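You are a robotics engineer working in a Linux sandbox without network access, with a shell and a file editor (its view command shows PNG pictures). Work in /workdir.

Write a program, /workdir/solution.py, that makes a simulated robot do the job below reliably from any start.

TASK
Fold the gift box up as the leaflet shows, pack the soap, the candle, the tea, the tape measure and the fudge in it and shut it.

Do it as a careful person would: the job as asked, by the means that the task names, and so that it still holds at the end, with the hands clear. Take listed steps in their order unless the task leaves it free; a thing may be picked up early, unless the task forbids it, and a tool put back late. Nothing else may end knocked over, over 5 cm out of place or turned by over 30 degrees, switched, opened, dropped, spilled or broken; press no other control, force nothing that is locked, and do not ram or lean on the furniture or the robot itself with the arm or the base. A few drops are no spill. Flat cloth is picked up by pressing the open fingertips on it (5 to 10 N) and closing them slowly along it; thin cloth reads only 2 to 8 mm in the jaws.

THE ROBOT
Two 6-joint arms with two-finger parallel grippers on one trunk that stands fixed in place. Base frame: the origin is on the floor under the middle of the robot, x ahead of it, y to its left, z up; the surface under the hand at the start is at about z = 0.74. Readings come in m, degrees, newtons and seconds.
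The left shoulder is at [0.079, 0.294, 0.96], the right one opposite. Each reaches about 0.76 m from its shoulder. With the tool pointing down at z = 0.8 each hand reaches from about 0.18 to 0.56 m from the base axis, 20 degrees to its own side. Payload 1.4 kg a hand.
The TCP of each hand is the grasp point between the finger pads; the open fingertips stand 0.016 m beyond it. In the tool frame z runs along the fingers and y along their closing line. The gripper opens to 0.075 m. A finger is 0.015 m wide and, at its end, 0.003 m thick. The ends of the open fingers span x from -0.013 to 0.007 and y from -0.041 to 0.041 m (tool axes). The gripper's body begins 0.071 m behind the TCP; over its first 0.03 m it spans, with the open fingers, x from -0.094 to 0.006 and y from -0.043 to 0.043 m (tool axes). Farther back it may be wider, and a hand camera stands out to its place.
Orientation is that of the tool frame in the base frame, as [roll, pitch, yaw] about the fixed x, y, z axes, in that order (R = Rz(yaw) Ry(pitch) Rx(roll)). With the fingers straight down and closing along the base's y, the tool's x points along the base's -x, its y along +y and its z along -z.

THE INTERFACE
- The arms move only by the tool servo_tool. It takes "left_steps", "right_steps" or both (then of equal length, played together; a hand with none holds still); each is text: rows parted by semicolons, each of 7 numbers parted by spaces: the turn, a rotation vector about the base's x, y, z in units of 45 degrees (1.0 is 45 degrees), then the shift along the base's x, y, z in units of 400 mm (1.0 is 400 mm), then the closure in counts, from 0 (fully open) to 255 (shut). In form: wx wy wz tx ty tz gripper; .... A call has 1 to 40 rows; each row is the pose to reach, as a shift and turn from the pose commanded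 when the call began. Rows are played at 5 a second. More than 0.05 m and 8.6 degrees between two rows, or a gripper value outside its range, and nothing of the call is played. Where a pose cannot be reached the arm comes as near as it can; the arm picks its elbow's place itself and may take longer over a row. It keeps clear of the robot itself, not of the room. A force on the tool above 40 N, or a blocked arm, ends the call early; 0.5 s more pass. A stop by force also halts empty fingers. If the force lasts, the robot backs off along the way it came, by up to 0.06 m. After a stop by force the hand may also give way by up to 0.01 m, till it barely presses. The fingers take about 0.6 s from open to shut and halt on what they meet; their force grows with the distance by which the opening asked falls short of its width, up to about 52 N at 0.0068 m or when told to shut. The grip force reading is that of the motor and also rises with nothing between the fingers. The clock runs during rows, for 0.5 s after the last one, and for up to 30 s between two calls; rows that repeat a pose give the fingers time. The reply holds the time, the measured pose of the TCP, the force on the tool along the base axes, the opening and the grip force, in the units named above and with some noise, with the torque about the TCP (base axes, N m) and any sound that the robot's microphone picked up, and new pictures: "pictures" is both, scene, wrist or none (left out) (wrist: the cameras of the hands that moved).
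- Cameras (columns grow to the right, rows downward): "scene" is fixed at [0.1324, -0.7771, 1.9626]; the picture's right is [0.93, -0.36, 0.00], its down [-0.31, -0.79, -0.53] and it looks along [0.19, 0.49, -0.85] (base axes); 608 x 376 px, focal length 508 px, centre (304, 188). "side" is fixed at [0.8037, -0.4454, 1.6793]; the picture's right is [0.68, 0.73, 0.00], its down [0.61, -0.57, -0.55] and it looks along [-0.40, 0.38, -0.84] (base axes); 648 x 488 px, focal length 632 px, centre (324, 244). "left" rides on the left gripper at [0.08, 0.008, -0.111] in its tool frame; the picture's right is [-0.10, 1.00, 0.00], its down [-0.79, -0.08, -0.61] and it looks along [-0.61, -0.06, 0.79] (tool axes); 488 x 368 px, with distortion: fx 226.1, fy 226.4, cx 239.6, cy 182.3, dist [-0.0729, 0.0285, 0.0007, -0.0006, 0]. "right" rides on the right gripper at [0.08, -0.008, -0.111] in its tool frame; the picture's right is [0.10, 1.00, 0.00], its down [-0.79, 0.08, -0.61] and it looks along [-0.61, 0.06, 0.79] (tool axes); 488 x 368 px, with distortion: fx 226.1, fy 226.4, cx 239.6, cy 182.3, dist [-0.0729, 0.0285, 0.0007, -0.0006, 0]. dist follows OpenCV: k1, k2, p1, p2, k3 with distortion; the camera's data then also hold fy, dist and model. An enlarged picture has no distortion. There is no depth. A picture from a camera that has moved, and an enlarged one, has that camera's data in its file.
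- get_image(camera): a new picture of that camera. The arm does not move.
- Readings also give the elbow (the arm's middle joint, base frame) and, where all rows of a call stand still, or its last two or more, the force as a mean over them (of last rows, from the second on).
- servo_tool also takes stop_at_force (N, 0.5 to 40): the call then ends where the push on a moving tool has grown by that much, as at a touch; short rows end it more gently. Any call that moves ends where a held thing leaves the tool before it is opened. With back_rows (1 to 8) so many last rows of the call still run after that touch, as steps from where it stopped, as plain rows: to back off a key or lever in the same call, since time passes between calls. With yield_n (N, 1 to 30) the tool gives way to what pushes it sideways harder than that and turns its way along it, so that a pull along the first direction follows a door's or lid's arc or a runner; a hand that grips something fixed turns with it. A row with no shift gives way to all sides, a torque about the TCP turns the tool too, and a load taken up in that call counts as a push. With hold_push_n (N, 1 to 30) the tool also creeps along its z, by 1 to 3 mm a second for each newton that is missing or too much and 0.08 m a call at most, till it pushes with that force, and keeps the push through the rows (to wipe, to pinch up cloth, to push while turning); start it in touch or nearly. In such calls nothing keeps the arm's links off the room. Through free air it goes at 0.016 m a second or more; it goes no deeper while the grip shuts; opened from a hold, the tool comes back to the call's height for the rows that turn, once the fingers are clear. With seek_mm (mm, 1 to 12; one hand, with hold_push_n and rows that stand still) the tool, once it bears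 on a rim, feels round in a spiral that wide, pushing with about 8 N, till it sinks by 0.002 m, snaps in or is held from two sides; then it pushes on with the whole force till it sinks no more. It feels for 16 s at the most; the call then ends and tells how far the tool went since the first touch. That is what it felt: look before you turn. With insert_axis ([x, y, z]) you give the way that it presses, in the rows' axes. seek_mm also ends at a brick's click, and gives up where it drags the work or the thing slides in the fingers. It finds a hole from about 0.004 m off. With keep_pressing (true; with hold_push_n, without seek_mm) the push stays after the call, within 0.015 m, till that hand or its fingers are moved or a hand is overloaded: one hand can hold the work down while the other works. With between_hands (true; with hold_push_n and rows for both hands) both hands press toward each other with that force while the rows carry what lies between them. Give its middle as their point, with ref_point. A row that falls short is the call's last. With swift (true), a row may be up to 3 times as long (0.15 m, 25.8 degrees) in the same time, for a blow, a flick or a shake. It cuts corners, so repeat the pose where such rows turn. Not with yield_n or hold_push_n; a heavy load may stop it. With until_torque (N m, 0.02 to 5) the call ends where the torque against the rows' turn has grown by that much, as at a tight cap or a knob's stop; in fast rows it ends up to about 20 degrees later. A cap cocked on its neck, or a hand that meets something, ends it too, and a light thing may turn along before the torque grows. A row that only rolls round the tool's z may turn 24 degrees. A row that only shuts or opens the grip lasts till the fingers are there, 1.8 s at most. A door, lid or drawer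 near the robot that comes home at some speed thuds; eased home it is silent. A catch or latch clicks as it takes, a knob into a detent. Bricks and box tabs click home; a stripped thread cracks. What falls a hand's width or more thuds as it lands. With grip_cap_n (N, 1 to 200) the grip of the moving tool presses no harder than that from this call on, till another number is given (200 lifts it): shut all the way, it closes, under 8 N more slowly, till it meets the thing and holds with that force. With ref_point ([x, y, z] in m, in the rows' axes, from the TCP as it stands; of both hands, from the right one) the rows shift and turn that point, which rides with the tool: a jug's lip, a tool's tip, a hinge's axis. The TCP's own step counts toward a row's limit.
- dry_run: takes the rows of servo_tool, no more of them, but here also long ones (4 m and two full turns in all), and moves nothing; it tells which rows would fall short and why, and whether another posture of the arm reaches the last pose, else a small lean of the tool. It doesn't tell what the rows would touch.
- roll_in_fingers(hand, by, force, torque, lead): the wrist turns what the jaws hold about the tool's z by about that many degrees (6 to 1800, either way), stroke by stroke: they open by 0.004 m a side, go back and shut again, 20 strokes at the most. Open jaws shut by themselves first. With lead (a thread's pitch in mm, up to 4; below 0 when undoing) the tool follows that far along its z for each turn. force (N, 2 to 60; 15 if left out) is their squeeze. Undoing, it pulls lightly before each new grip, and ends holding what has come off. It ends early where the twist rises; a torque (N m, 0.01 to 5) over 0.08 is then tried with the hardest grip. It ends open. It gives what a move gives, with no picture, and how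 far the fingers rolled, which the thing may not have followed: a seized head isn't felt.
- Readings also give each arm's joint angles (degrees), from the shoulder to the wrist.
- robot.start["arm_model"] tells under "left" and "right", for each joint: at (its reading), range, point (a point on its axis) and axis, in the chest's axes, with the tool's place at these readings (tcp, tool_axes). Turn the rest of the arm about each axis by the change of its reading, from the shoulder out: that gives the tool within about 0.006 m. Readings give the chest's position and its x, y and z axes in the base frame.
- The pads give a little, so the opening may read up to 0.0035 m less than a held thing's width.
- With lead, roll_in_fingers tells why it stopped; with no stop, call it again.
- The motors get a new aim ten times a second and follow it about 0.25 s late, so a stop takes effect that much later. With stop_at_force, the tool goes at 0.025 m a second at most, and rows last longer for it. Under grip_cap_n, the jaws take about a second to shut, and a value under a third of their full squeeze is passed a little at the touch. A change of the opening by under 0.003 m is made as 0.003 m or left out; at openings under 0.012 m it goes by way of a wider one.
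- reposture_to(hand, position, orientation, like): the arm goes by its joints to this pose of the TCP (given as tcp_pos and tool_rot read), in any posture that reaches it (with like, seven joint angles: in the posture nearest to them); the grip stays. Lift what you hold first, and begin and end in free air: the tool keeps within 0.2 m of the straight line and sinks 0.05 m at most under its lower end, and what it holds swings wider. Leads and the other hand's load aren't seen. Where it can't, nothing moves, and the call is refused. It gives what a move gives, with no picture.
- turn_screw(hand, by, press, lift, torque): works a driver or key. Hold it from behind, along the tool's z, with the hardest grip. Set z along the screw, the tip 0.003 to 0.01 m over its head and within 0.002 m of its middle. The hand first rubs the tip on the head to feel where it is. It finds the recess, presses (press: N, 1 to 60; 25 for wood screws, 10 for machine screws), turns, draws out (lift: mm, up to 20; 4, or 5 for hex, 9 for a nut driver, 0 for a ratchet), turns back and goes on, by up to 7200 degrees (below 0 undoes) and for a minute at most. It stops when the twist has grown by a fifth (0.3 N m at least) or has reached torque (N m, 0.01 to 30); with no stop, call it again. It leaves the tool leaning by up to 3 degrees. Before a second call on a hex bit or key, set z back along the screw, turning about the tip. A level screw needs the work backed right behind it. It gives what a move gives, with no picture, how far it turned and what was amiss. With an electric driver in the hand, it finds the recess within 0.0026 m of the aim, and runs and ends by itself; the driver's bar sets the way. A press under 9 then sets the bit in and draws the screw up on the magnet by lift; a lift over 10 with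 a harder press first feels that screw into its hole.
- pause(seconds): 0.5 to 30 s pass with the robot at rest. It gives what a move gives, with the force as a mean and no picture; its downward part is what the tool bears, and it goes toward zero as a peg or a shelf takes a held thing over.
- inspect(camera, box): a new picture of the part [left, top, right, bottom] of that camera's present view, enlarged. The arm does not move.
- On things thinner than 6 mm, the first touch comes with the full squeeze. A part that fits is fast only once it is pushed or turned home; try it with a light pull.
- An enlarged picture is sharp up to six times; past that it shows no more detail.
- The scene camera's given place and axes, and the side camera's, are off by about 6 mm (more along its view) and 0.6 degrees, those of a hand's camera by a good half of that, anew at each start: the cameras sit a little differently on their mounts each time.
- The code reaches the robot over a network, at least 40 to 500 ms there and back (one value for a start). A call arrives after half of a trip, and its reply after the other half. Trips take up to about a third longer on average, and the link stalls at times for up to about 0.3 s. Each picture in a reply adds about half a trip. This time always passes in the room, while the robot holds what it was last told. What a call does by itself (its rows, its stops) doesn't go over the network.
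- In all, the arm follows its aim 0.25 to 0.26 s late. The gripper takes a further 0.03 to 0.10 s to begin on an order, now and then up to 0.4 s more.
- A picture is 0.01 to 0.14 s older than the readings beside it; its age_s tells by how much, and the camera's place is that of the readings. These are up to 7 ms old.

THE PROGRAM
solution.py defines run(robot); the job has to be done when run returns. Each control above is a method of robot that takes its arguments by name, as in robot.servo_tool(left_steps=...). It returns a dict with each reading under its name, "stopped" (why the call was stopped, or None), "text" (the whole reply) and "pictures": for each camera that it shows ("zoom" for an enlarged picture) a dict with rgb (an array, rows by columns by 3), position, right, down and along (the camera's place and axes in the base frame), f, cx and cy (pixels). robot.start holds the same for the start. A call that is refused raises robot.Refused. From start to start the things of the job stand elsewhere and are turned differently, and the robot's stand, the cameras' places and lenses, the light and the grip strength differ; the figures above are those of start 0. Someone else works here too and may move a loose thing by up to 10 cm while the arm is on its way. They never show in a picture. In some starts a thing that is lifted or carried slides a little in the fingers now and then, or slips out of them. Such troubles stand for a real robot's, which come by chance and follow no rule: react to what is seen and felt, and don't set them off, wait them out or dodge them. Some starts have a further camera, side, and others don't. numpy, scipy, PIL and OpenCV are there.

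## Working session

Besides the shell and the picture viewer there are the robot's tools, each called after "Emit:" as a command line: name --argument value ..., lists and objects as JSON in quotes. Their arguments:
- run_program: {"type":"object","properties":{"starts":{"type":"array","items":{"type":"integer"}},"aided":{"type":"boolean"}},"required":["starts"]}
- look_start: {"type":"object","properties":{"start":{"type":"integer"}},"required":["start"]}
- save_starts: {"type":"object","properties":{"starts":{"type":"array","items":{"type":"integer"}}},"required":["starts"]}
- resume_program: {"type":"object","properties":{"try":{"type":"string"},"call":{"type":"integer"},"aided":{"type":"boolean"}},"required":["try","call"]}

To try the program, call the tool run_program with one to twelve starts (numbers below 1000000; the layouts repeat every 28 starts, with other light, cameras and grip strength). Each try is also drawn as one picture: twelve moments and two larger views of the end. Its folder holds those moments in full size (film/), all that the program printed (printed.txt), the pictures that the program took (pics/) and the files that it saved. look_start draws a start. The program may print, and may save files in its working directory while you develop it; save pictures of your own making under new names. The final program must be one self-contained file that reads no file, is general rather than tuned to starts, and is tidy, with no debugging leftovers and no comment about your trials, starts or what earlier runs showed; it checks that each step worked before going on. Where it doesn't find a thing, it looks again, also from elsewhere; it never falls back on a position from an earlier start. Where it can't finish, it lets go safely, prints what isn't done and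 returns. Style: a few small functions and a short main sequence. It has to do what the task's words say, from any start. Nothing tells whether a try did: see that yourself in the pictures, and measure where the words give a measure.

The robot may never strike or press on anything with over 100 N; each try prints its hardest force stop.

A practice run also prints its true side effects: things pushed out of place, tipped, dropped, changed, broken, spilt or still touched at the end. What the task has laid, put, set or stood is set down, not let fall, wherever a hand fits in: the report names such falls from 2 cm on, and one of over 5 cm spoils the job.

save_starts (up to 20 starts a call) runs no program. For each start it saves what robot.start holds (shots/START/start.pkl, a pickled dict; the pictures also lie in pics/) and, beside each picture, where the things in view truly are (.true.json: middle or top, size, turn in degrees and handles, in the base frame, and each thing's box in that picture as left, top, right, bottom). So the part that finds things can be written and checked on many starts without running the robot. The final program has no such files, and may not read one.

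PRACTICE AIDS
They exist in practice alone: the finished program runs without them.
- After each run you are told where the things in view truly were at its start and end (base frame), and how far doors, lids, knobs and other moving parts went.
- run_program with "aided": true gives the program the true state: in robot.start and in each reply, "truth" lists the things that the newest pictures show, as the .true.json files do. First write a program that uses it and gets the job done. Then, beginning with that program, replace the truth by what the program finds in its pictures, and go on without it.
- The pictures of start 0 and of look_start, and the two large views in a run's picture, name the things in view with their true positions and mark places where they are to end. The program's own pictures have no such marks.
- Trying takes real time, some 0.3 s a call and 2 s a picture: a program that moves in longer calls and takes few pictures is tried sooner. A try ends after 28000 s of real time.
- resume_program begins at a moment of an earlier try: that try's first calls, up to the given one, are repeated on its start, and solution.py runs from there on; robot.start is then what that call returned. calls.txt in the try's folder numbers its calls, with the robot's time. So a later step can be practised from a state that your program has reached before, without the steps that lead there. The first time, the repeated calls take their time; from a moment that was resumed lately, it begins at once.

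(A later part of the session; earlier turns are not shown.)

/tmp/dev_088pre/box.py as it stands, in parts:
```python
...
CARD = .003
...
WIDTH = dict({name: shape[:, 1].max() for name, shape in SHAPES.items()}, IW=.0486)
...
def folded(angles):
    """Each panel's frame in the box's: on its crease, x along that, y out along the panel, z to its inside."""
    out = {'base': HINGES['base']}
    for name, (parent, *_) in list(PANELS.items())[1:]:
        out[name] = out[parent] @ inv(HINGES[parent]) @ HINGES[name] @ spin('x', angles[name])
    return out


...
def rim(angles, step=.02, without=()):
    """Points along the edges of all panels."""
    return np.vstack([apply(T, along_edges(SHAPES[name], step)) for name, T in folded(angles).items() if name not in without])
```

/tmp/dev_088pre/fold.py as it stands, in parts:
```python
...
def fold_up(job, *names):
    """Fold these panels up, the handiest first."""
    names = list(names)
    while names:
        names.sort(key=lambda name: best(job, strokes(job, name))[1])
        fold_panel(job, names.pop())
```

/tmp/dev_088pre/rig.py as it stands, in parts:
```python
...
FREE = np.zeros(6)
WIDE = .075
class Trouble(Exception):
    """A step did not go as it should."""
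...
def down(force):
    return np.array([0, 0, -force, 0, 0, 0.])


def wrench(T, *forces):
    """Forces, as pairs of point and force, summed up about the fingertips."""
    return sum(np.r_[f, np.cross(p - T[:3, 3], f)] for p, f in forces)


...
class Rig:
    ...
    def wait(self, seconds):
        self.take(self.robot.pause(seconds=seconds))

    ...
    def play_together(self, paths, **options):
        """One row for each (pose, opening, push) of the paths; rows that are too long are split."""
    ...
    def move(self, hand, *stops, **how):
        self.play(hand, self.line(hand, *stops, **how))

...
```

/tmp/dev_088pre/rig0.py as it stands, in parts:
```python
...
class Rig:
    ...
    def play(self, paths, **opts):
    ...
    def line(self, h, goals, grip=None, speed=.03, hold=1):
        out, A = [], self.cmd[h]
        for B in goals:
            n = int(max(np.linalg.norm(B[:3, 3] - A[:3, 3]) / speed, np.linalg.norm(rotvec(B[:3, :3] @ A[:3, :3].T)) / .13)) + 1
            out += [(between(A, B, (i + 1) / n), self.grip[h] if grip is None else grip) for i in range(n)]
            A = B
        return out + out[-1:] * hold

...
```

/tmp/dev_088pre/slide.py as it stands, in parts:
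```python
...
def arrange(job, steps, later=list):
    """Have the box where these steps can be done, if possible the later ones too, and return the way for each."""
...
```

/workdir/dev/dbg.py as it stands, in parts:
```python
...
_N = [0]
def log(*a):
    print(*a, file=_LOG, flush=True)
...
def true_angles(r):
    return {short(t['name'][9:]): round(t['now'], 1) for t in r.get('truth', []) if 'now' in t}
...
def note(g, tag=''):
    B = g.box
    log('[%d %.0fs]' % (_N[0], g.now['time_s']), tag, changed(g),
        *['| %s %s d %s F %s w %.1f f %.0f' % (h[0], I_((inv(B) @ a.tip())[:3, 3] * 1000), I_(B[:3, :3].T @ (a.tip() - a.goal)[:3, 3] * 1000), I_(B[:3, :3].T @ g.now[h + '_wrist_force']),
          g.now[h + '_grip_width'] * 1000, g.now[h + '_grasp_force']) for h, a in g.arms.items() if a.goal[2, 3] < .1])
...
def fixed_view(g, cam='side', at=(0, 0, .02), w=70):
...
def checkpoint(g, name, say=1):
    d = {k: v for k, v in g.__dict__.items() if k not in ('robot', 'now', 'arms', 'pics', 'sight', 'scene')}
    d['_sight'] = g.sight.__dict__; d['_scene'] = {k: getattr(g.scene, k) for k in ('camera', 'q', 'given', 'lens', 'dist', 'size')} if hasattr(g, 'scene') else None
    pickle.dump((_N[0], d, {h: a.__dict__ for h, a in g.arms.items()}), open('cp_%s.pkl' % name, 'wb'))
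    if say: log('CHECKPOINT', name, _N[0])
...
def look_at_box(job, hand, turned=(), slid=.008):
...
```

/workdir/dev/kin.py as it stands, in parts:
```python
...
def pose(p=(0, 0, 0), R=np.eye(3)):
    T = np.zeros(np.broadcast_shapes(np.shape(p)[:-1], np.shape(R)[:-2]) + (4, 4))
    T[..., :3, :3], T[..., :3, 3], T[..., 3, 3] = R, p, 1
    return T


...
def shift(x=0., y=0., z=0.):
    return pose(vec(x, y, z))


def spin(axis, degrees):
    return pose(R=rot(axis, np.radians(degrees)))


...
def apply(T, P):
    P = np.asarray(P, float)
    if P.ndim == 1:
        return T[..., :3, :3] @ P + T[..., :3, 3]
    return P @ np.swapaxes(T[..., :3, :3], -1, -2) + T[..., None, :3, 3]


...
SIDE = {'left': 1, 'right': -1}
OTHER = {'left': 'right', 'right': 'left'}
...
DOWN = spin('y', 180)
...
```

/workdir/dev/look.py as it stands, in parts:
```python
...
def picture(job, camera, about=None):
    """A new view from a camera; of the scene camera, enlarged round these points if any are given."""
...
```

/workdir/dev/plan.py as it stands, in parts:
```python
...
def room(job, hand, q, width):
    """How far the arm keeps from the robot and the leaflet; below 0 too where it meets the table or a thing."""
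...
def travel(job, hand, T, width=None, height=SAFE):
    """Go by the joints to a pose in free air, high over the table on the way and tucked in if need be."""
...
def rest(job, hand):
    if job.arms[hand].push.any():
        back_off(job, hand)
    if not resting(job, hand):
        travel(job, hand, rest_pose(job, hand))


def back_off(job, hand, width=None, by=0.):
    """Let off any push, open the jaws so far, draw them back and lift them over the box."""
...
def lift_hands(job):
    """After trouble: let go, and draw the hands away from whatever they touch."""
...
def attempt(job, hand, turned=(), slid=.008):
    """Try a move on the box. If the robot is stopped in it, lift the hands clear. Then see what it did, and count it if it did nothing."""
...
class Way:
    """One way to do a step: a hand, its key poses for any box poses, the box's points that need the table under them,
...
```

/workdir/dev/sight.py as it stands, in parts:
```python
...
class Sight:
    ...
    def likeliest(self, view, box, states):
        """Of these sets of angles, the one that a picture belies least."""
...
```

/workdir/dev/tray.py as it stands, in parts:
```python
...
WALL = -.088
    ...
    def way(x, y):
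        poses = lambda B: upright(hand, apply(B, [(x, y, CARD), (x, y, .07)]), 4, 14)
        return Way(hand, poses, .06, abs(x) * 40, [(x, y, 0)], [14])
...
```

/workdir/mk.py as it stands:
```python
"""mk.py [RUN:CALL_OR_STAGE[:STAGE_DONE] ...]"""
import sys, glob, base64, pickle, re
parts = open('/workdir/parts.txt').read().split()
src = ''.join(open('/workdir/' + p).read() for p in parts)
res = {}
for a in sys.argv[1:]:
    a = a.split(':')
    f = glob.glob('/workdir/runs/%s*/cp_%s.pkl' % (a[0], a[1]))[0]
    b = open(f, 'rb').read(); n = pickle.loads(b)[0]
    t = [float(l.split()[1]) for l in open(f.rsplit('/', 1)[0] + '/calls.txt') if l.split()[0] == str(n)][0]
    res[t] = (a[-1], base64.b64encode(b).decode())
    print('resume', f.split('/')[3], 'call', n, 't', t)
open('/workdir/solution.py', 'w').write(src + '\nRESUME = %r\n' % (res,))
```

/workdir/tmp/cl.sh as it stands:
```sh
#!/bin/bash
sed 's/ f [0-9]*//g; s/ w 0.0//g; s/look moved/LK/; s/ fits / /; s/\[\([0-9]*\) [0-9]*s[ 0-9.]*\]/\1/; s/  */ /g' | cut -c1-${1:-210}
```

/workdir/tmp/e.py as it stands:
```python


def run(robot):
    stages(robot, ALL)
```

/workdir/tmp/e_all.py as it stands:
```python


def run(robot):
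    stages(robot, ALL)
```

View /workdir/runs/088_start8/sheet.png

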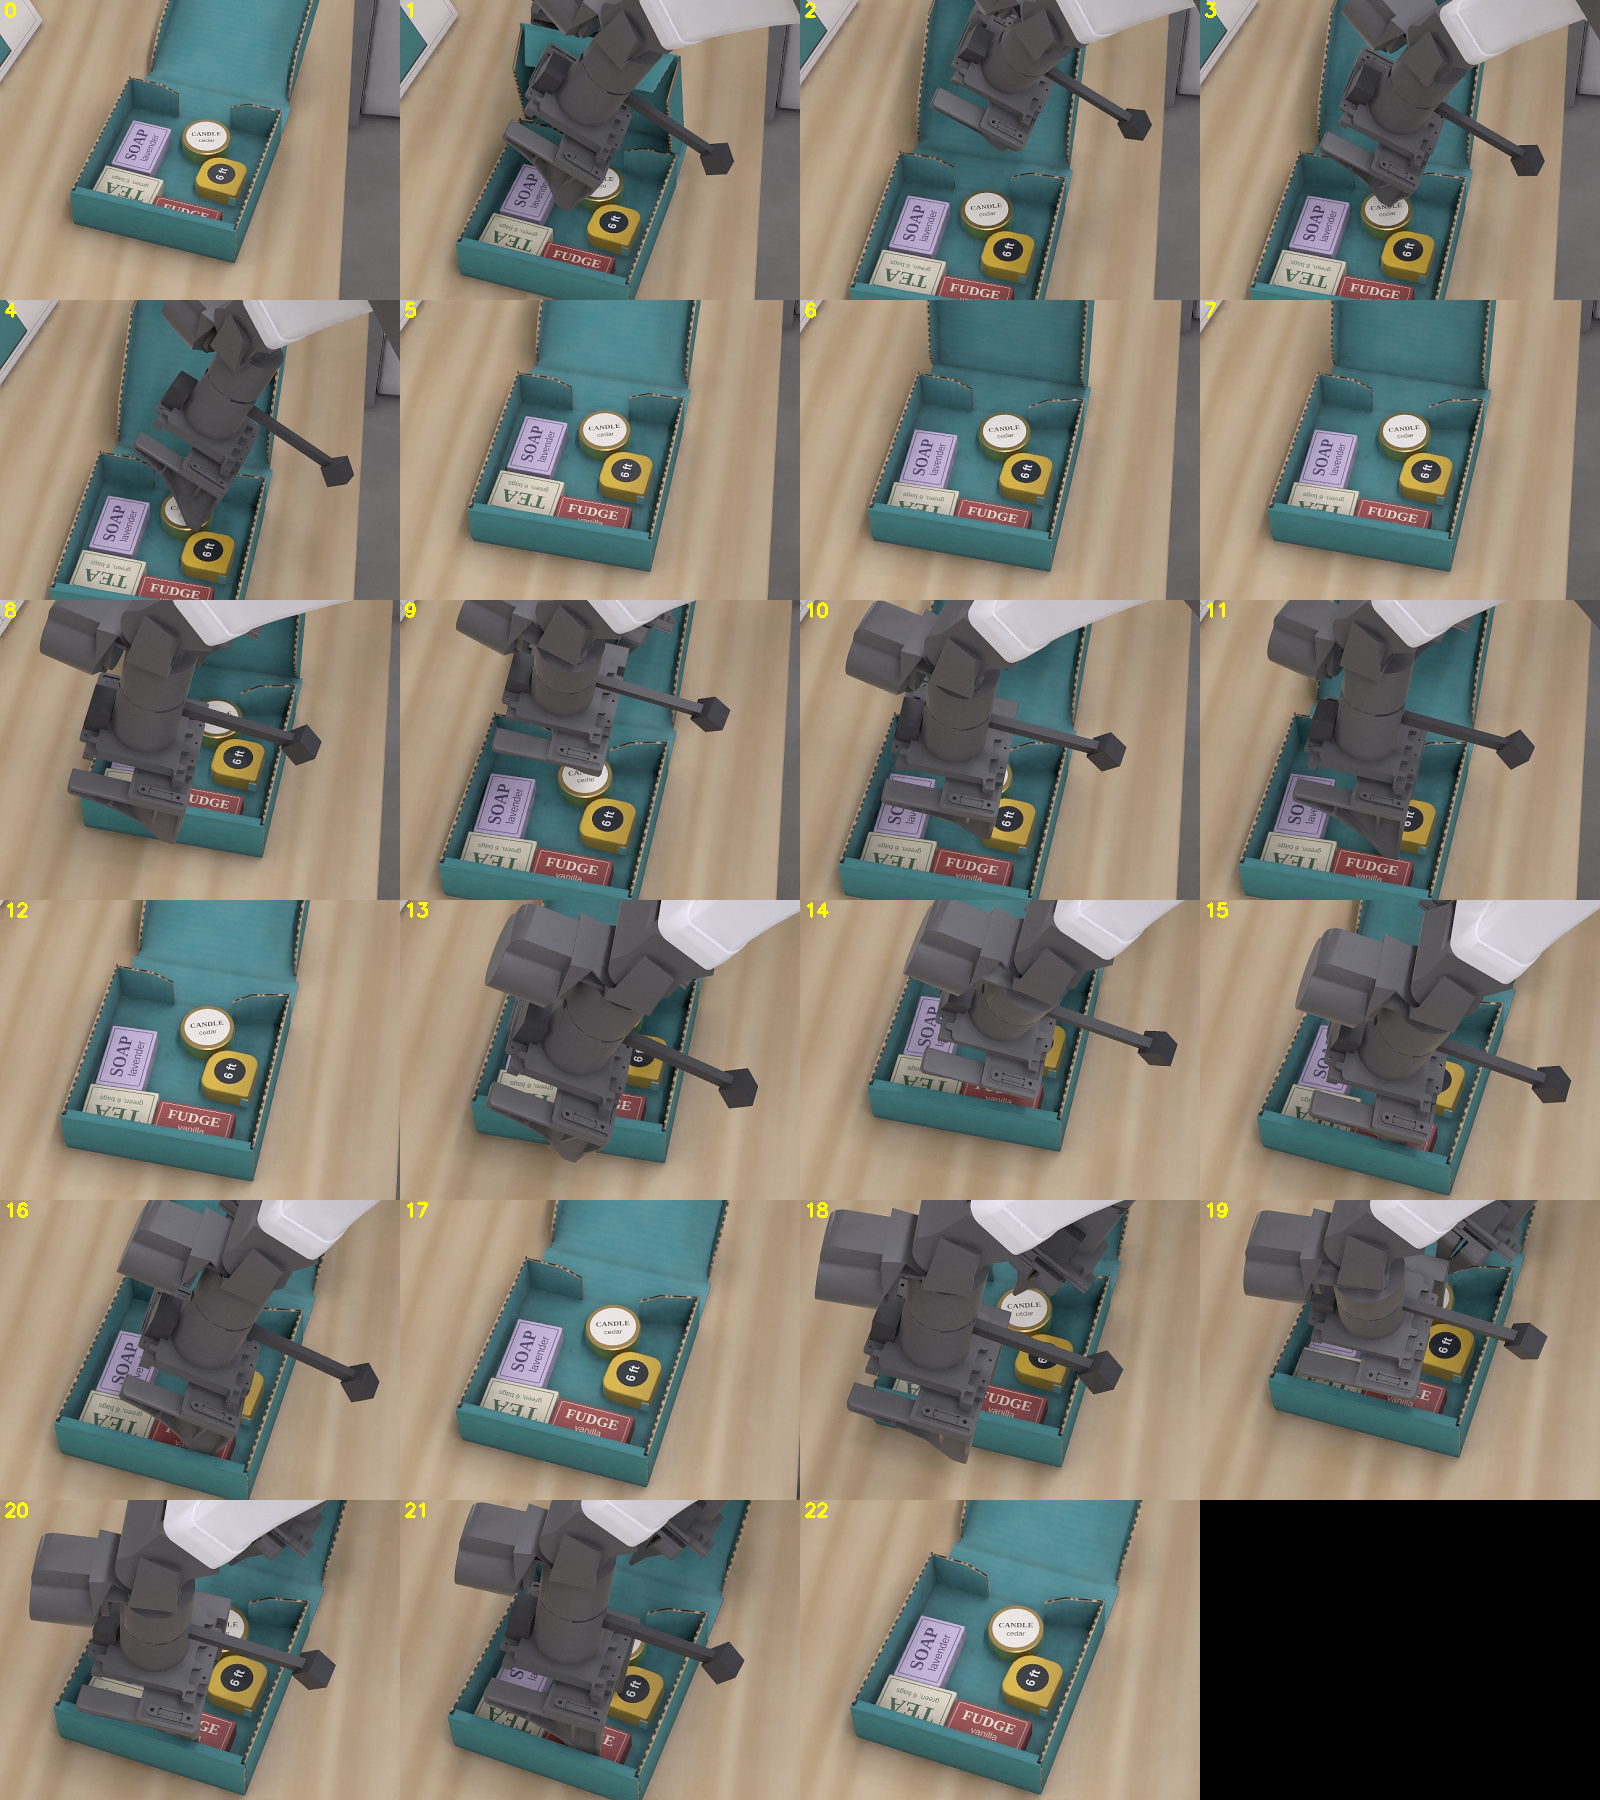

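```bash
cd /workdir; for s in 1 13 10 3 4; do echo "=== $s"; sed -n '/^sweep/,$p' runs/088_start$s/out.txt | grep  "^sweep\|swept\|taken\|key 2\|NOTE" | tmp/cl.sh 150 | head -7; done
```

```text
=== 1
sweep (180, 15) tuck (0, -30)
989 swept LF=66.1 LID=22.8 | l -1,-85,28 d -1,3,1 F 2,-2,10 w 8.8
993 swept BW=90.5 LID=63.9 | r 5,25,89 d 5,-3,-3 F -0,0,3
995 taken over IW=96.5 LID=77.1 | l 7,-83,88 d 7,-8,-6 F -2,1,0 w 75.0 | r 6,27,85 d 6,-1,-7 F 0,-0,2
1002 key 2 | l 8,-44,76 d 8,-11,-4 F 2,-13,6 w 75.0 | r 5,104,25 d 5,6,-7 F 0,11,3
sweep (180, 15) tuck (0, -30)
1027 swept BW=57.9 LBE=88.6 LID=62.0 LLW=93.1 RBE=88.4
=== 13
=== 10
sweep (180, 15) tuck (0, -30)
910 swept LF=64.9 LID=21.3 | l 3,-86,25 d 3,2,-2 F -1,0,10 w 8.8
914 swept BW=90.5 LID=61.7 | r 3,26,91 d 3,-2,-1 F 0,-0,2
916 taken over IW=97.0 LID=76.7 WT=82.0 | l 8,-78,86 d 8,-5,-7 F -2,1,0 w 75.1 | r 4,29,84 d 4,1,-8 F -0,0,1
923 key 2 | l 5,-44,77 d 5,-12,-3 F 3,-14,5 w 75.1 | r 1,101,28 d 1,3,-4 F 1,11,0
sweep (270, 15) tuck (0, -30)
952 swept BW=57.9 LBE=90.9 LF=6.8 LID=63.4
=== 3
=== 4
sweep (180, 30) tuck (0, -30)
910 swept LF=59.2 LID=20.8 WT=88.8 | l 4,-84,25 d 4,4,-2 F 1,0,10 w 8.9
914 swept BW=90.5 LID=59.7 | r 0,24,95 d 0,-4,3 F 0,0,3
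916 taken over IW=91.4 LID=76.5 WT=87.8 | l 8,-84,89 d 8,-4,-7 F -2,1,0 w 74.6 | r 3,25,89 d 3,-2,-3 F -1,-0,1
923 key 2 | l 9,-47,75 d 9,-14,-5 F 3,-14,8 w 75.0 | r -5,99,33 d -5,1,1 F 2,11,1
sweep (180, 15) tuck (0, -30)
948 swept BW=57.1 LID=63.7 RBE=89.1
```

```bash
cd /workdir; ls runs/088_start8/pics | tail -70 | tr '\n' ' ' | cut -c1-900; grep -n "RBE\|LBE" runs/088_start8/out.txt | grep "look\|top" | cut -c1-170 | head -12; grep -o "RBE=[0-9.]*\|LBE=[0-9.]*" runs/088_start8/out.txt | tr '\n' ' '; echo; grep -o " [RL]S=[0-9.]*" runs/088_start8/out.txt | tail -12 | tr '\n' ' '
```

```text
916_zoom.json 916_zoom.png 917_zoom.json 917_zoom.png 918_left.json 918_left.png 919_zoom.json 919_zoom.png 920_left.json 920_left.png 921_zoom.json 921_zoom.png 922_scene.json 922_scene.png 932_zoom.json 932_zoom.png 933_zoom.json 933_zoom.png 934_left.json 934_left.png 935_zoom.json 935_zoom.png 936_left.json 936_left.png 937_zoom.json 937_zoom.png 938_scene.json 938_scene.png 939_zoom.json 939_zoom.png 940_left.json 940_left.png 941_zoom.json 941_zoom.png 942_left.json 942_left.png 956_zoom.json 956_zoom.png 957_scene.json 957_scene.png 963_zoom.json 963_zoom.png 964_scene.json 964_scene.png 966_zoom.json 966_zoom.png 967_scene.json 967_scene.png 971_zoom.json 971_zoom.png 972_scene.json 972_scene.png 977_zoom.json 977_zoom.png 978_zoom.json 978_zoom.png 979_left.json 979_left.png 980_zoom.json 980_zoom.png 981_left.json 981_left.png 982_zoom.json 982_zoom.png 983_scene.json 983_scene
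84:[152 332s] top RBE=-4.8 RFE=-4.8 RS=137.0 | l 62,-42,16 d 5,3,4 F 6,1,24 w 27.2 f 5
85:[156 338s 0.5] look moved 1,1,-0 fits 350/1 err -1,-1,-0.9 RS=73.1(-1.1) RFE=-0.6(+1.2) RBE=-0.6(-0.4)
88:[163 357s] top RBE=-20.2 RFE=-20.0 RS=145.3 | l 58,-47,17 d 11,-2,6 F 6,1,21 w 23.7 f 6
89:[167 363s 0.4] look moved -0,0,-0 fits 345/1 err -1,-1,-0.0 RS=81.2(-1.6) RFE=-7.0(+2.4) RBE=-6.9(+5.4)
93:[177 387s] top RBE=-30.5 RFE=-30.2 RS=149.4 | l 55,-44,19 d 15,1,9 F 4,2,24 w 20.8 f 8
94:[181 394s 0.4] look moved 0,0,0 fits 346/3 err -1,-1,0.0 RS=86.1(-1.1) RFE=-12.4(+1.7) RBE=-12.5(+11.3)!
123:[253 559s] top LBE=-7.0 LFE=-7.1 LS=138.0 | l -60,-45,16 d -1,0,4 F -2,0,24 w 27.2 f 4
124:[257 565s 0.5] look moved 1,0,0 fits 427/3 err -1,-0,-0.9 LS=73.4(-1.3) LFE=-0.2(-0.3) LBE=-0.2(+0.3)
127:[264 585s] top LBE=-22.6 LFE=-22.4 LS=146.6 | l -55,-42,16 d -8,3,5 F -3,1,24 w 23.7 f 7
128:[268 591s 0.5] look moved 2,0,0 fits 438/2 err -0,-1,-0.8 LS=81.8(-1.2) LFE=-7.7(+0.6) LBE=-7.7(+1.3)
131:[275 610s] top LBE=-31.9 LFE=-31.5 LS=149.7 | l -50,-42,17 d -10,3,7 F -3,0,24 w 22.7 f 7
132:[279 616s 0.5] look moved 4,0,0 fits 437/1 err -1,-1,-0.4 LS=86.2(-1.3) LFE=-12.9(+0.4) LBE=-12.9(+1.1)
RBE= RBE= RBE= RBE= RBE= RBE= LBE= LBE= LBE= LBE= LBE= LBE= LBE= LBE= RBE=163.0 RBE=90.7 LBE= LBE=163.8 LBE=90.9 LBE=90.4 LBE=90.3 LBE=90.3 LBE=90.3 RBE=90.0 RBE=90.0 LBE=90.2 LBE=90.2 LBE=90.2 LBE=90.2 LBE=90.1 LBE=90.1 LBE=91.2 RBE=95.0 RBE=91.1 LBE=90.4 RBE=90.3 LBE=157.0 RBE=171.4 LBE=92.2 RBE=103.0 
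 RS=85.1  LS=89.8  LS=88.7  RS=86.3  RS=89.6  RS=88.4  RS=89.2  RS=89.2  LS=89.2  RS=89.2  RS=91.5  RS=90.8 
```

```bash
cd /workdir; cat tmp/show.py | head -30; ls runs/088_start8/pics | awk -F_ '$1>=685 && $1<=795' | grep png | tr '\n' ' '; python3 -c "
import cv2,numpy as np,glob
fs=['runs/088_start8/pics/%s'%f for f in ['790_zoom.png']]
import os
print([os.path.exists(f) for f in fs])"
```

```text
"""show.py RUN CALL... : re-run the look ending at these calls and draw it"""
exec(open('/workdir/tmp/vl.py').read())
V=load(sys.argv[1]); ims=[]
for c in map(int,sys.argv[2:]):
    ds=[d for d in V if d['n']<=c][-2:]; d=ds[0]; hand,turned,slid=d['tag']
    S=mksight(d); views=[mkview(e) for e in ds]
    S.expect(d['box'],d['angles'],min(slid,.02))
    print(c,S.follow(views,{n:d['angles'][n] for n in turned}), S.x[BOX], dict(zip(NAMES,S.x[ANGLES].round())))
    print(dict(zip(NAMES,zip(*S.counts.tolist()))))
    ims+=[draw(S,v) for v in views]
sheet(ims)
691_left.png 692_zoom.png 693_left.png 696_right.png 708_right.png 709_zoom.png 710_right.png 714_left.png 725_left.png 726_zoom.png 727_left.png 729_left.png 740_left.png 741_zoom.png 742_left.png 748_zoom.png 749_left.png 762_zoom.png 763_right.png 777_zoom.png 778_right.png 793_zoom.png 794_right.png [False]
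```

```bash
cd /workdir; python3 - <<'E'
import cv2,numpy as np,glob
ims=[]
for f in ['748_zoom','749_left','777_zoom','778_right']:
    im=cv2.imread('runs/088_start8/pics/%s.png'%f); print(im.shape); ims.append(cv2.resize(im,(int(im.shape[1]*450/im.shape[0]),450)))
W=max(ims[0].shape[1]+ims[1].shape[1],ims[2].shape[1]+ims[3].shape[1])
pad=lambda a:np.pad(a,((0,0),(0,W-a.shape[1]),(0,0)))
cv2.imwrite('tmp/m.png',np.vstack([pad(np.hstack(ims[:2])),pad(np.hstack(ims[2:]))]))
E
sed -n '684,704p' runs/088_start8/calls.txt | cut -c1-100
```

```text
(376, 608, 3)
(368, 488, 3)
(376, 608, 3)
(368, 488, 3)
684 1652.6 s servo_tool
685 1655.1 s servo_tool
686 1655.2 s inspect
687 1655.5 s get_image
688 1660.0 s servo_tool
689 1661.7 s servo_tool
690 1664.3 s servo_tool
691 1665.8 s servo_tool
692 1669.0 s servo_tool
693 1670.7 s servo_tool
694 1674.6 s servo_tool
695 1679.6 s servo_tool
696 1681.5 s servo_tool
697 1684.3 s servo_tool
698 1686.2 s servo_tool
699 1688.9 s servo_tool
700 1689.0 s inspect
701 1689.2 s get_image
702 1693.0 s servo_tool
703 1694.7 s servo_tool
704 1696.3 s servo_tool
```

View /workdir/tmp/m.png

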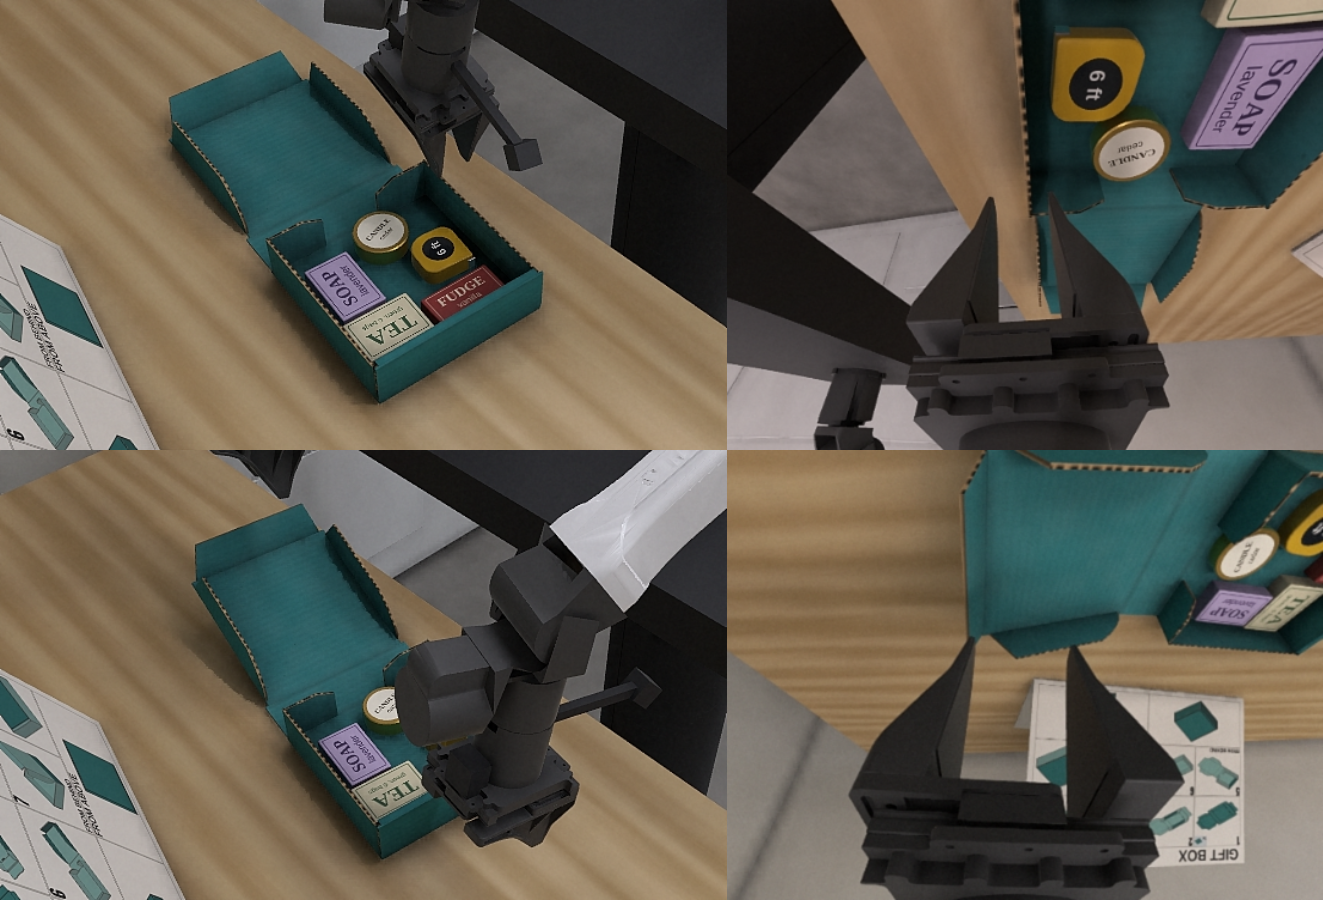

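```bash
cd /workdir; cat dev/slide.py | sed -n '/def wall_grips/,$p'; cat tmp/ed.py; sed -n '/^RANGE/p;/^NAMES/p;/def scan/,/^    def /p;/def loosen/,/^    def /p' dev/sight.py
```

```text
def wall_grips(job):
    """The ways to hold the box by a wall that stands."""
    ways, frames = [], folded(job.angles)
    for name in ('RS', 'LS', 'FW'):
        if job.angles[name] > 60 and (name != 'FW' or tilt(job, 'IW') > 170):
            card = rim(job.angles, .01, without=[name, 'WT', 'IW'])
            for along, yaw, slant in itertools.product((-.05, 0, .05), (0, 180), (-15, 0, 15, 30)):
                T = frames[name] @ shift(along, .029, .0035 * (name == 'FW')) @ spin('x', 90) @ spin('z', yaw) @ spin('y', slant)
                if clear_of_box(T, .04, card) > .005:
                    ways += [Way(hand, np.array([T, shift(z=.05) @ T]), .04, abs(slant) * .05) for hand in SIDE]
    return ways


def lead_by_wall(job, way, spot):
    hand = way.hand
    T = way.poses(on_the_way(job.box, spot, 3 + int((apart(job.box, spot) / (.015, .05)).max())))
    rest(job, OTHER[hand])
    travel(job, hand, T[0, 1], way.width, height=.075)
    job.move(hand, T[0, 0], step=.015)
    job.play(hand, [(T[0, 0], 0, FREE)] * 5 + [(P, 0, FREE) for P in T[:, 0]] + [(T[-1, 0], 0, FREE)] * 2, grip_cap_n=200); note(job, 'led')
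    job.box = spot
    back_off(job, hand, .03)


def slide_box(job, spot):
    """Slide the box toward the spot as far as one hold goes: by a wall if one stands, else pressed down by both hands."""
    path = on_the_way(job.box, spot, 10)
    scores = {way: np.minimum.accumulate(way.score(job, path)) for way in wall_grips(job)}
    way = max(scores, key=lambda way: (scores[way] > 1).sum() + .1 * scores[way].clip(0, 9).mean(), default=None)
    if way and (n := (scores[way] > 1).sum()) > 2:
        log('lead %d/11 by' % n, way.hand, I_(way.poses(np.eye(4))[0, :3, 3] * 1000))
        with attempt(job, way.hand, slid=.012):
            lead_by_wall(job, way, path[n - 1])
        return
    points, n = plan_drag(job, path)
    log('drag %d/11 by' % n, *[I_(p[:2] * 1000) for p in points.values()])
    if n < 2:
        raise Trouble('no hold to slide the box by')
    for hand in SIDE:
        rest(job, hand)
    far = max(norm(apply(path[n - 1], p) - apply(path[0], p)) for p in points.values())
    path = on_the_way(job.box, path[n - 1], 3 + int(far / .008), 1 + SLACK / (far + .003))
    tracks = {hand: apply(path, p) for hand, p in points.items()}
    with attempt(job, 'left', slid=.02):
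        try:
            drag(job, tracks, (16, 12, 9)[job.mishaps % 3])
        finally:
            job.box = path[np.argmin(sum(norm((P - job.arms[hand].tip()[:3, 3])[:, :2]) for hand, P in tracks.items()))]


def arrange(job, steps, later=list):
    """Have the box where these steps can be done, if possible the later ones too, and return the way for each."""
    spot = None
    for _ in range(10):
        ways, scores = zip(*(best(job, ways) for ways in steps()))
        if min(scores) > (4 + 3 * min(job.mishaps, 2) if spot is None else 2):
            return ways
        if spot is None:
            spot, score = find_spot(job, steps() + later())
            if score < 4:
                spot, score = max((spot, score + 3), find_spot(job, steps()), key=lambda found: found[1])
            log('spot %s %.0f score %.1f (here %.1f)' % (spot[:2, 3].round(3), heading(spot), score, min(scores)))
            if score < min(scores) + 2 and min(scores) > 0:
                return ways
            if score < 0:
                break
        slide_box(job, spot)
    raise Trouble('found no place for the box that suits the next step')
def sub(f,a,b,n=1):
    s=open('/workdir/dev/'+f).read(); assert a in s,(f,a); open('/workdir/dev/'+f,'w').write(s.replace(a,b) if n==0 else s.replace(a,b,n))
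def cut(f,a,b,new):
    s=open('/workdir/dev/'+f).read(); i=s.index(a); j=s.index(b,i) if b else len(s); open('/workdir/dev/'+f,'w').write(s[:i]+new+s[j:])
NAMES = list(PANELS)
RANGE = {'FW': 110, 'IW': 93, 'BW': 110, 'LID': 110}
    def loosen(self, part, spread):
        self.P[part, part] += np.diag(np.broadcast_to(spread, self.x[part].shape) ** 2)

    def camera(self, view, x=None):
    def scan(self, views, name, before):
        """Set a crease to the angle that the pictures belie least, between the one it had before and the one expected."""
        k = ANGLES.start + NAMES.index(name)
        expected, step = self.expected[k], 1 if name in ('IW', 'BW', 'LID') else 2
        angles = expected + np.arange(min(before - expected, 0) // step * step - 12 * step, max(before - expected, 0) + 12.1 * step, step)
        angles = angles[angles > (-35 if name[-1] == 'E' else -2 * step)]
        cost = PRIOR * np.log1p(((angles - expected) / (2.5 * step)) ** 2)
        for view in views:
            X = np.tile(view.x, (len(angles), 1))
            X[:, ANGLES], X[:, k] = self.x[ANGLES], angles
            cost += self.mismatch(view, X, family(name))
        self.x[k] = angles[cost.argmin()]

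    def expect(self, box, angles, slid):
```

```bash
cd /workdir; cat > dev/lid.py <<'E'


# ---------------------------------------------------------------- shutting the lid

HANDOVER = 150
SPRUNG = {'BW': 47, 'LID': 45}

# The lid's swing, the outer fingertip's place before the flap's crease, its push on the flap, the other's on the lid, and the hand's lean.
TUCK = [(150, -.008, 8, 1.5, 20), (150, -.008, 10, 1.5, 20), (160, -.008, 10, 1.5, 20), (167, -.008, 9, 2, 20), (170, -.002, 0, 5, 20),
        (176, .004, 0, 6, 0), (181, .005, 0, 8, -6), (181, .005, 0, 12, -6)]


def swung(job, angle, lead=0):
    """The panels' frames with the lid swung up so far from the table, 180 being shut, and the back wall so far ahead."""
    back = min(88, lead + np.interp(angle, (0, 40, 95, 130, 150, 180), (0, 30, 66, 80, 86, 88)))
    return folded({**job.angles, 'BW': back, 'LID': angle - back})


def swing(job):
    return job.angles['BW'] + job.angles['LID']


def wall_holds(job, grip=True):
    """The hand grips the front wall from above, or stands before it as a stop, leaning out of the lid's way."""
    ways, place = [], shift(0, WALL, .027) if grip else shift(y=-.101) @ spin('x', 25)
    for yaw, slant in itertools.product((0, 180), (-24, -12, 0, 12, 24)):
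        T = place @ spin('y', slant) @ spin('z', yaw) @ DOWN
        ways.append(Way(job.front, np.array([T, shift(z=.055) @ T]), .04 * grip, abs(slant) * .1, [place[:3, 3] * (1, 1, 0)], [8]))
    return ways


def flap_hold(job, B, angle, grip):
    """The flap between the fingers. A pull along the lid keeps it straight, so that it is the back wall that bends."""
    frames = swung(job, angle)
    T = B @ frames['LF'] @ shift(y=.017) @ spin('x', 90) @ spin('z', grip[0]) @ spin('y', grip[1])
    return T, 0, np.r_[np.interp(angle, (3, 12, 35, 60), (0, 5, 5, 2)) * (B @ frames['LID'])[:3, 1], 0, 0, 0]


def flap_lifts(job):
    ways = []
    for *grip, top in itertools.product((0, 180), (-30, -15, 0, 15, 30), (63, 54, 45)):
        T = np.array([flap_hold(job, np.eye(4), angle, grip)[0] for angle in (0, top / 2, top)])
        ways.append(Way(OTHER[job.front], np.r_[T, T[:2] @ shift(z=-.05)], .04, abs(grip[1]) * .1 + (63 - top) * .3, grip=grip, top=top))
    return ways


def from_behind(tip, lean, yaw, slant):
    return pose(tip) @ spin('x', -lean) @ spin('y', slant) @ spin('z', yaw) @ DOWN


def behind_lid(job, B, angle, grip, low):
    """The shut fingers on the lid's outside: low down if it stands, else from its far end they slide toward the crease as it comes over."""
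    L = swung(job, angle, -8 * (angle < 90) * low)['LID']
    along, lean = .045 if low else np.interp(angle, (0, 100, HANDOVER), (.148, .148, .08)), np.interp(angle - 30 * low, (30, 90), (42, 30))
    tip = apply(L, (0, along, -CARD / 2 - .003 * np.cos(np.radians(angle / 2))))
    return B @ from_behind(tip, lean, *grip), 0, np.r_[min(3, .2 / along) * np.clip(angle / HANDOVER, 0, 1) * (B @ L)[:3, 2], 0, 0, 0]


def behind_box(B, grip, gap, force=0., height=.038):
    return B @ from_behind((0, .098 + gap, height), 30, *grip), 0, np.r_[-force * B[:3, 1], 0, 0, 0]


def lid_sweeps(job):
    ways, low = [], swing(job) > 75
    angles = np.arange(max(6, swing(job) - 33), HANDOVER - 12 * low + 1, 3)
    for grip in itertools.product((0, 180), (-30, -15, 0, 15, 30)):
        T = np.array([behind_lid(job, np.eye(4), angle, grip, low)[0] for angle in np.linspace(*angles[[0, -1]], 5)] + [behind_box(np.eye(4), grip, 0)[0]])
        ways.append(Way(OTHER[job.front], np.r_[T, T[:2] @ shift(z=-.06)], 0, abs(grip[1]) * .05, grip=grip, angles=angles, low=low))
    return ways


def astride_edge(job, B, grip, angle, out, tuck=0., press=1.5, lean=20):
    """The open hand across the lid's front edge: one fingertip on the lid, the other before the flap, so far out from its crease."""
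    L = B @ swung(job, angle)['LID'] @ shift(0, WIDTH['LID'] + out - .07, -CARD / 2)
    T = L @ spin('x', lean) @ shift(y=WIDE / 2) @ spin('y', grip[1]) @ spin('z', grip[0])
    return T, WIDE, wrench(T, (apply(L @ spin('x', lean), (0, WIDE, 0)), -tuck * L[:3, 1]), (L[:3, 3], press * L[:3, 2]))


def flap_tucks(job):
    ways = []
    for grip in itertools.product((0, 180), (-30, -15, 0, 15, 30)):
        T = np.array([astride_edge(job, np.eye(4), grip, *key)[0] for key in (TUCK[-1], TUCK[3], TUCK[0], (HANDOVER, .036))])
        ways.append(Way(job.front, np.r_[T, shift(z=.05) @ T[-1:]], WIDE, abs(grip[1]) * .1, forces=[12], grip=grip))
    return ways


def hold_wall(job, way):
    T, above = way.poses(job.box)
    travel(job, way.hand, above, way.width)
    job.move(way.hand, T, step=.012)
    job.grip(way.hand, 0, 5, grip_cap_n=40)
    job.play(way.hand, [(T, 0, down(force)) for force in (2, 4, 6, 8, 8)])
    note(job, 'holds wall')


def leave_wall(job, way):
    arm = job.arms[way.hand]
    job.play(way.hand, [(arm.goal, 0, FREE)] * 2 + [(arm.goal, .75 * way.width, FREE)] * 3, grip_cap_n=200)
    job.move(way.hand, shift(z=.035) @ arm.goal, pose(job.box[:3, :3] @ (0, -.1, .06)) @ arm.goal, step=.015)


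def raise_lid(job, hold, way):
    """Lift the lid by its flap, so that it stays high enough for a fingertip to get under it."""
    rows = [flap_hold(job, job.box, angle, way.grip) for angle in np.arange(swing(job), way.top + 1, 3)]
    rest(job, way.hand)
    hold_wall(job, hold)
    travel(job, way.hand, rows[0][0] @ shift(z=-.055), .04)
    job.move(way.hand, rows[0][0], step=.012)
    job.grip(way.hand, 0, 5, grip_cap_n=30)
    job.angles.update(BW=17, LID=0)
    job.play(way.hand, rows + rows[-1:] * 3); note(job, 'lifted')
    job.play(way.hand, [(T, 0, FREE) for T, *_ in rows[:int(.3 * len(rows)):-2]])
    back_off(job, way.hand, .05, .055)
    leave_wall(job, hold)


def sweep_lid(job, way, hold):
    """Push the lid up and over, while the other hand holds the box for as long as the lid leaves it room."""
    hand, rows = way.hand, [behind_lid(job, job.box, angle, way.grip, way.low) for angle in way.angles]
    behind, held = pose(.06 * job.box[:3, 1]) @ rows[0][0], len(rows) if way.low else (way.angles < 118).sum()
    hold_wall(job, hold)
    travel(job, hand, shift(z=.08) @ behind, 0, height=.07)
    job.move(hand, behind, rows[0][0], step=.02)
    job.play(hand, rows[:held]); note(job, 'swept')
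    job.angles.update(SPRUNG)
    leave_wall(job, hold)
    rest(job, hold.hand)
    job.play(hand, rows[held - 1:]); note(job, 'swept')


def tuck_flap(job, way, sweep):
    """One hand takes the lid over, folds the flap in and lowers it behind the front wall, while the other backs the box."""
    hand, B, flap = way.hand, job.box, np.radians(job.angles['LF'])
    edge = functools.partial(astride_edge, job, B, way.grip)
    meets, clear = .025 / np.tan(flap) + .002, .04 * np.cos(flap) + .016
    travel(job, hand, shift(z=.05) @ edge(HANDOVER, clear)[0], WIDE, height=.12)
    job.play(hand, job.line(hand, edge(HANDOVER, clear)[0], step=.01) + [edge(HANDOVER, clear)] * 2)
    note(job, 'taken over'); fixed_view(job, at=(0, -.05, .08), w=100)
    goal = job.arms[sweep.hand].goal
    job.move(sweep.hand, pose(B[:3, :3] @ (0, .01, .02)) @ goal, behind_box(B, sweep.grip, .02, 0, .085)[0], behind_box(B, sweep.grip, .015)[0], step=.02)
    keys = [(HANDOVER, clear, 0, 1.5, 20), (HANDOVER, meets, 0, 1.5, 20)] + TUCK
    for k, (a, b) in enumerate(zip(keys, keys[1:])):
        steps = np.linspace(a, b, 7)[1:]
        job.play_together({hand: [edge(*key) for key in steps], sweep.hand: [behind_box(B, sweep.grip, 0, key[2]) for key in steps]})
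        note(job, 'key %d' % k)
        if k in (2, 4, 8): fixed_view(job, at=(0, -.05, .06), w=100)
    shut = edge(180, .005, 0, 0, -6)[0]
    job.play(hand, [edge(180, .005, 0, press, -6) for press in (8, 4, 0)] + job.line(hand, shift(z=.05) @ shut, step=.008, hold=2)); note(job, 'up')
    job.move(sweep.hand, behind_box(B, sweep.grip, .02)[0], behind_box(B, sweep.grip, .03, 0, .09)[0], step=.015)


def find_lid(job):
    """With the arms out of the way, see whether the lid has stayed shut or how far it has sprung back."""
    for hand in SIDE:
        rest(job, hand)
    states = [{**job.angles, 'BW': back, 'LID': lid} for back, lid in ((17, 0), (45, 0), (45, 22), (47, 45), (20, 45), (70, 60), (88, 90))]
    view = picture(job, 'scene', apply(job.box, np.vstack([rim(angles) for angles in states])))
    job.angles = job.sight.likeliest(view, job.box, states)
    look_at_box(job, job.front, {name: job.angles[name] for name in SPRUNG}, .015)


def shut_lid(job):
    for tries in range(7):
        if swing(job) > 170:
            return
        if swing(job) < 9:
            fold_up(job, *[name for name in ('LLW', 'RLW') if job.angles[name] < 83])
            hold, lift, *_ = arrange(job, lambda: [wall_holds(job), flap_lifts(job), lid_sweeps(job), flap_tucks(job)])
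            log('lift', lift.grip, lift.top)
            with attempt(job, lift.hand, SPRUNG):
                raise_lid(job, hold, lift)
            continue
        sweep, tuck, hold = arrange(job, lambda: [lid_sweeps(job), flap_tucks(job), wall_holds(job, swing(job) <= 75)])
        log('sweep', sweep.grip, sweep.low, 'tuck', tuck.grip, 'BW %.0f LID %.0f' % (job.angles['BW'], job.angles['LID'])); checkpoint(job, str(_N[0]), 0); log('BEFORE SWEEP', _N[0])
        try:
            sweep_lid(job, sweep, hold)
            tuck_flap(job, tuck, sweep)
        except Trouble as trouble:
            log('trying again:', str(trouble)[:60])
            lift_hands(job)
        find_lid(job)
        fixed_view(job, at=(0, 0, .04), w=100); log(true_angles(job.now))
        if tries >= STOP_AT: job.wait(10); fixed_view(job, at=(0, 0, .04), w=100); log(true_angles(job.now)); return
    if swing(job) < 170:
        raise Trouble('the lid does not stay shut')
E
echo "STOP_AT = 1" >> dev/dbg.py; cp tmp/e_all.py tmp/e.py; sed -i 's/^STOP_AT = 1/STOP_AT = 2/' dev/dbg.py; cat tmp/simall.sh; python3 mk.py; time tmp/simall.sh 068_start9 2>&1 | tail -8
```

```text
#!/bin/bash
printf '%s\n' "$@" | OMP_NUM_THREADS=1 OPENBLAS_NUM_THREADS=1 xargs -P 2 -I{} sh -c 'python3 tmp/sim.py {} > /tmp/sim_{}.txt 2>&1'
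for r in "$@"; do echo "$r $(grep -o 'edge [0-9.]*' runs/$r/out.txt | head -1): drags $(grep -c '^drag' /tmp/sim_$r.txt) leads $(grep -c '^lead' /tmp/sim_$r.txt) draws $(grep -c '^draw' /tmp/sim_$r.txt) leeway $(grep -c '!!' /tmp/sim_$r.txt) cpu $(grep '^==' /tmp/sim_$r.txt | awk '{s+=$5} END {print s}') $(grep '^==' /tmp/sim_$r.txt | tail -1) $(grep 'TROUBLE\|Error' /tmp/sim_$r.txt | head -1)"; done
068_start9 edge 0.256: drags 0 leads 6 draws 0 leeway 0 cpu 41 == pack 1373s cpu 3 AttributeError: 'R' object has no attribute 'pause'
real	0m46.304s
user	0m43.863s
sys	0m1.450s
```

```bash
cd /workdir; python3 mk.py 088_start9:pack
```

```text
resume 088_start9 call 773 t 1817.3
```

Emit:
resume_program --try "088_start9" --call 773 --aided true

```text
start 9: the program ran to its end; ended at 1948 s after 61 calls; force stops 0; side effects: none; picture: runs/089_start9/film.png
truly, at the start (base frame, m): gift box middle [0.444, 0.094, 0.741], turned -162.0 degrees; soap middle [0.428, 0.338, 0.75], turned -156.0 degrees; gift box inside top [0.445, 0.092, 0.743], turned -162.0 degrees; candle middle [0.647, 0.34, 0.75], turned -106.0 degrees; tea middle [0.467, 0.443, 0.75], turned -174.0 degrees; tape measure middle [0.32, -0.241, 0.749], turned -99.0 degrees; fudge middle [0.573, -0.307, 0.75], turned 162.0 degrees; gift box right back ear middle [0.375, -0.051, 0.741], turned to 0.0 degrees (shut 90.0, open 0.0); gift box right side middle [0.339, 0.059, 0.741], turned to 0.0 degrees (shut 90.0, open 0.0); gift box right lid wing middle [0.42, -0.157, 0.741], turned to 0.0 degrees (shut 90.0, open 0.0); gift box right front ear middle [0.302, 0.17, 0.741], turned to -0.0 degrees (shut 90.0, open 0.0); gift box back wall middle [0.481, -0.017, 0.741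], turned to -0.0 degrees (shut 90.0, open 0.0); gift box lid middle [0.515, -0.122, 0.741], turned to 0.0 degrees (shut 90.0, open 0.0); gift box front wall middle [0.408, 0.204, 0.741], turned to -0.0 degrees (shut 90.0, open 0.0); gift box wall top middle [0.399, 0.231, 0.741], turned to -0.0 degrees (shut 90.0, open 0.0); gift box inner wall middle [0.391, 0.257, 0.741], turned to 0.0 degrees (shut 90.0, open 0.0)
truly, at the end (base frame, m): gift box middle [0.423, 0.03, 0.741], turned 179.0 degrees; soap middle [0.472, 0.009, 0.753], turned -90.0 degrees; tea middle [0.465, 0.075, 0.753], turned 177.0 degrees; tape measure middle [0.383, 0.029, 0.752], turned 0.0 degrees; fudge middle [0.394, 0.089, 0.753], turned -2.0 degrees
truly, parts that move: gift box right back ear turns from 90 (shut) to 0 (open) degrees: 0 at the start, -34 to 163.2 on the way, 89.6 at the end; gift box right side turns from 90 (shut) to 0 (open) degrees: 0 at the start, 0 to 150 on the way, 89.6 at the end; gift box right lid wing turns from 90 (shut) to 0 (open) degrees: 0 at the start, 0 to 166.7 on the way, 88.3 at the end; gift box right front ear turns from 90 (shut) to 0 (open) degrees: -0 at the start, -33.6 to 160.2 on the way, 89.6 at the end; gift box back wall turns from 90 (shut) to 0 (open) degrees: -0 at the start, -0.1 to 90.5 on the way, 87.6 at the end; gift box lid turns from 90 (shut) to 0 (open) degrees: 0 at the start, -1.2 to 94.6 on the way, 94.6 at the end; gift box front wall turns from 90 (shut) to 0 (open) degrees: -0 at the start, -0.5 to 91.4 on the way, 89.4 at the end; gift box wall top turns from 90 (shut) to 0 (open) degrees: -0 at the start, -0.4 to 97.1 on the way, 87.6 at the end
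```

```bash
cd /workdir; cat runs/089_start9/out.txt | tmp/cl.sh 170
```

```text
spot [0.422 0.037] 180 score 12.0 (here -5.1)
lead 11/11 by left 87,50,30
776 led FW=89.4 IW=89.5 LBE=90.5 LS=89.2 RBE=90.0 RFE=89.6 RS=89.1 WT=89.7 | l 76,90,29 d -2,-0,-2 F 1,-1,-1 w 2.1
779 LK -4,8,-1 277/47 err -0,4,-0.3 FW=89.4(-3.9)
lift [0, -30] 63
783 holds wall IW=91.0 LFE=89.6 | l 3,-91,26 d 3,-3,-1 F -1,1,11 w 9.0
787 lifted LF=73.6 LID=11.9 LLW=89.5 RLW=89.4 | l 3,-90,26 d 3,-2,-1 F 1,0,11 w 9.0
793 LK 2,-1,-1 301/27 err 1,0,-0.1 LF=63.7(-1.9) LID=-0.9(+0.1)
sweep (180, 15) False tuck (0, -15) BW 14 LID -1
BEFORE SWEEP 793
797 holds wall IW=92.0 WT=88.5 | l 5,-86,28 d 5,2,1 F 2,-0,10 w 9.0
800 swept LID=22.7 | l 5,-86,28 d 5,2,1 F 2,-0,12 w 9.0
804 swept BW=90.5 LID=63.8 | r -2,25,90 d -2,-2,-3 F -0,0,3
806 taken over LID=65.2 WT=87.6 | r -2,25,88 d -2,-2,-5 F -1,0,1
811 key 0 | r -5,99,34 d -5,1,-4 F 3,2,0
812 key 1 BW=89.3 LF=99.9 LID=68.3 | r -4,100,32 d -4,2,-6 F 1,10,3
813 key 2 BW=87.7 LID=69.8 | r -3,101,32 d -3,3,-6 F 2,12,2
816 key 3 BW=86.2 LBE=89.3 LID=81.1 RBE=89.3 | l 4,-38,80 d 4,-6,-4 F -2,-6,3 w 75.0 | r -4,100,32 d -4,2,-6 F 1,9,0
817 key 4 BW=86.9 LID=87.4 RLW=88.4 | l 4,-40,63 d 4,-4,-6 F -2,-6,1 w 75.0 | r -4,100,32 d -4,2,-6 F 1,7,0
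820 key 5 LF=93.5 | l 1,-42,60 d 1,0,-3 F -2,2,4 w 75.0 | r -5,98,34 d -5,-0,-4 F 1,1,1
821 key 6 BW=87.7 LF=85.2 LID=94.5 | l 4,-45,56 d 4,5,-6 F 2,0,2 w 75.0 | r -5,98,34 d -5,0,-4 F 1,1,0
822 key 7 | l 4,-45,56 d 4,7,2 F 1,-0,13 w 74.7 | r -5,98,34 d -5,0,-4 F 1,1,1
823 key 8 | l 4,-44,55 d 4,8,2 F 1,-0,17 w 74.7 | r -5,98,34 d -5,0,-4 F 1,0,1
826 up LLW=88.4 | r -6,98,34 d -6,-0,-4 F 0,1,1
 lid 21884,10161,7903,8904,8708,9892,5750
832 LK -0,-3,1 162/12 err 1,-1,0.1
{}
CHECKPOINT shut 834
```

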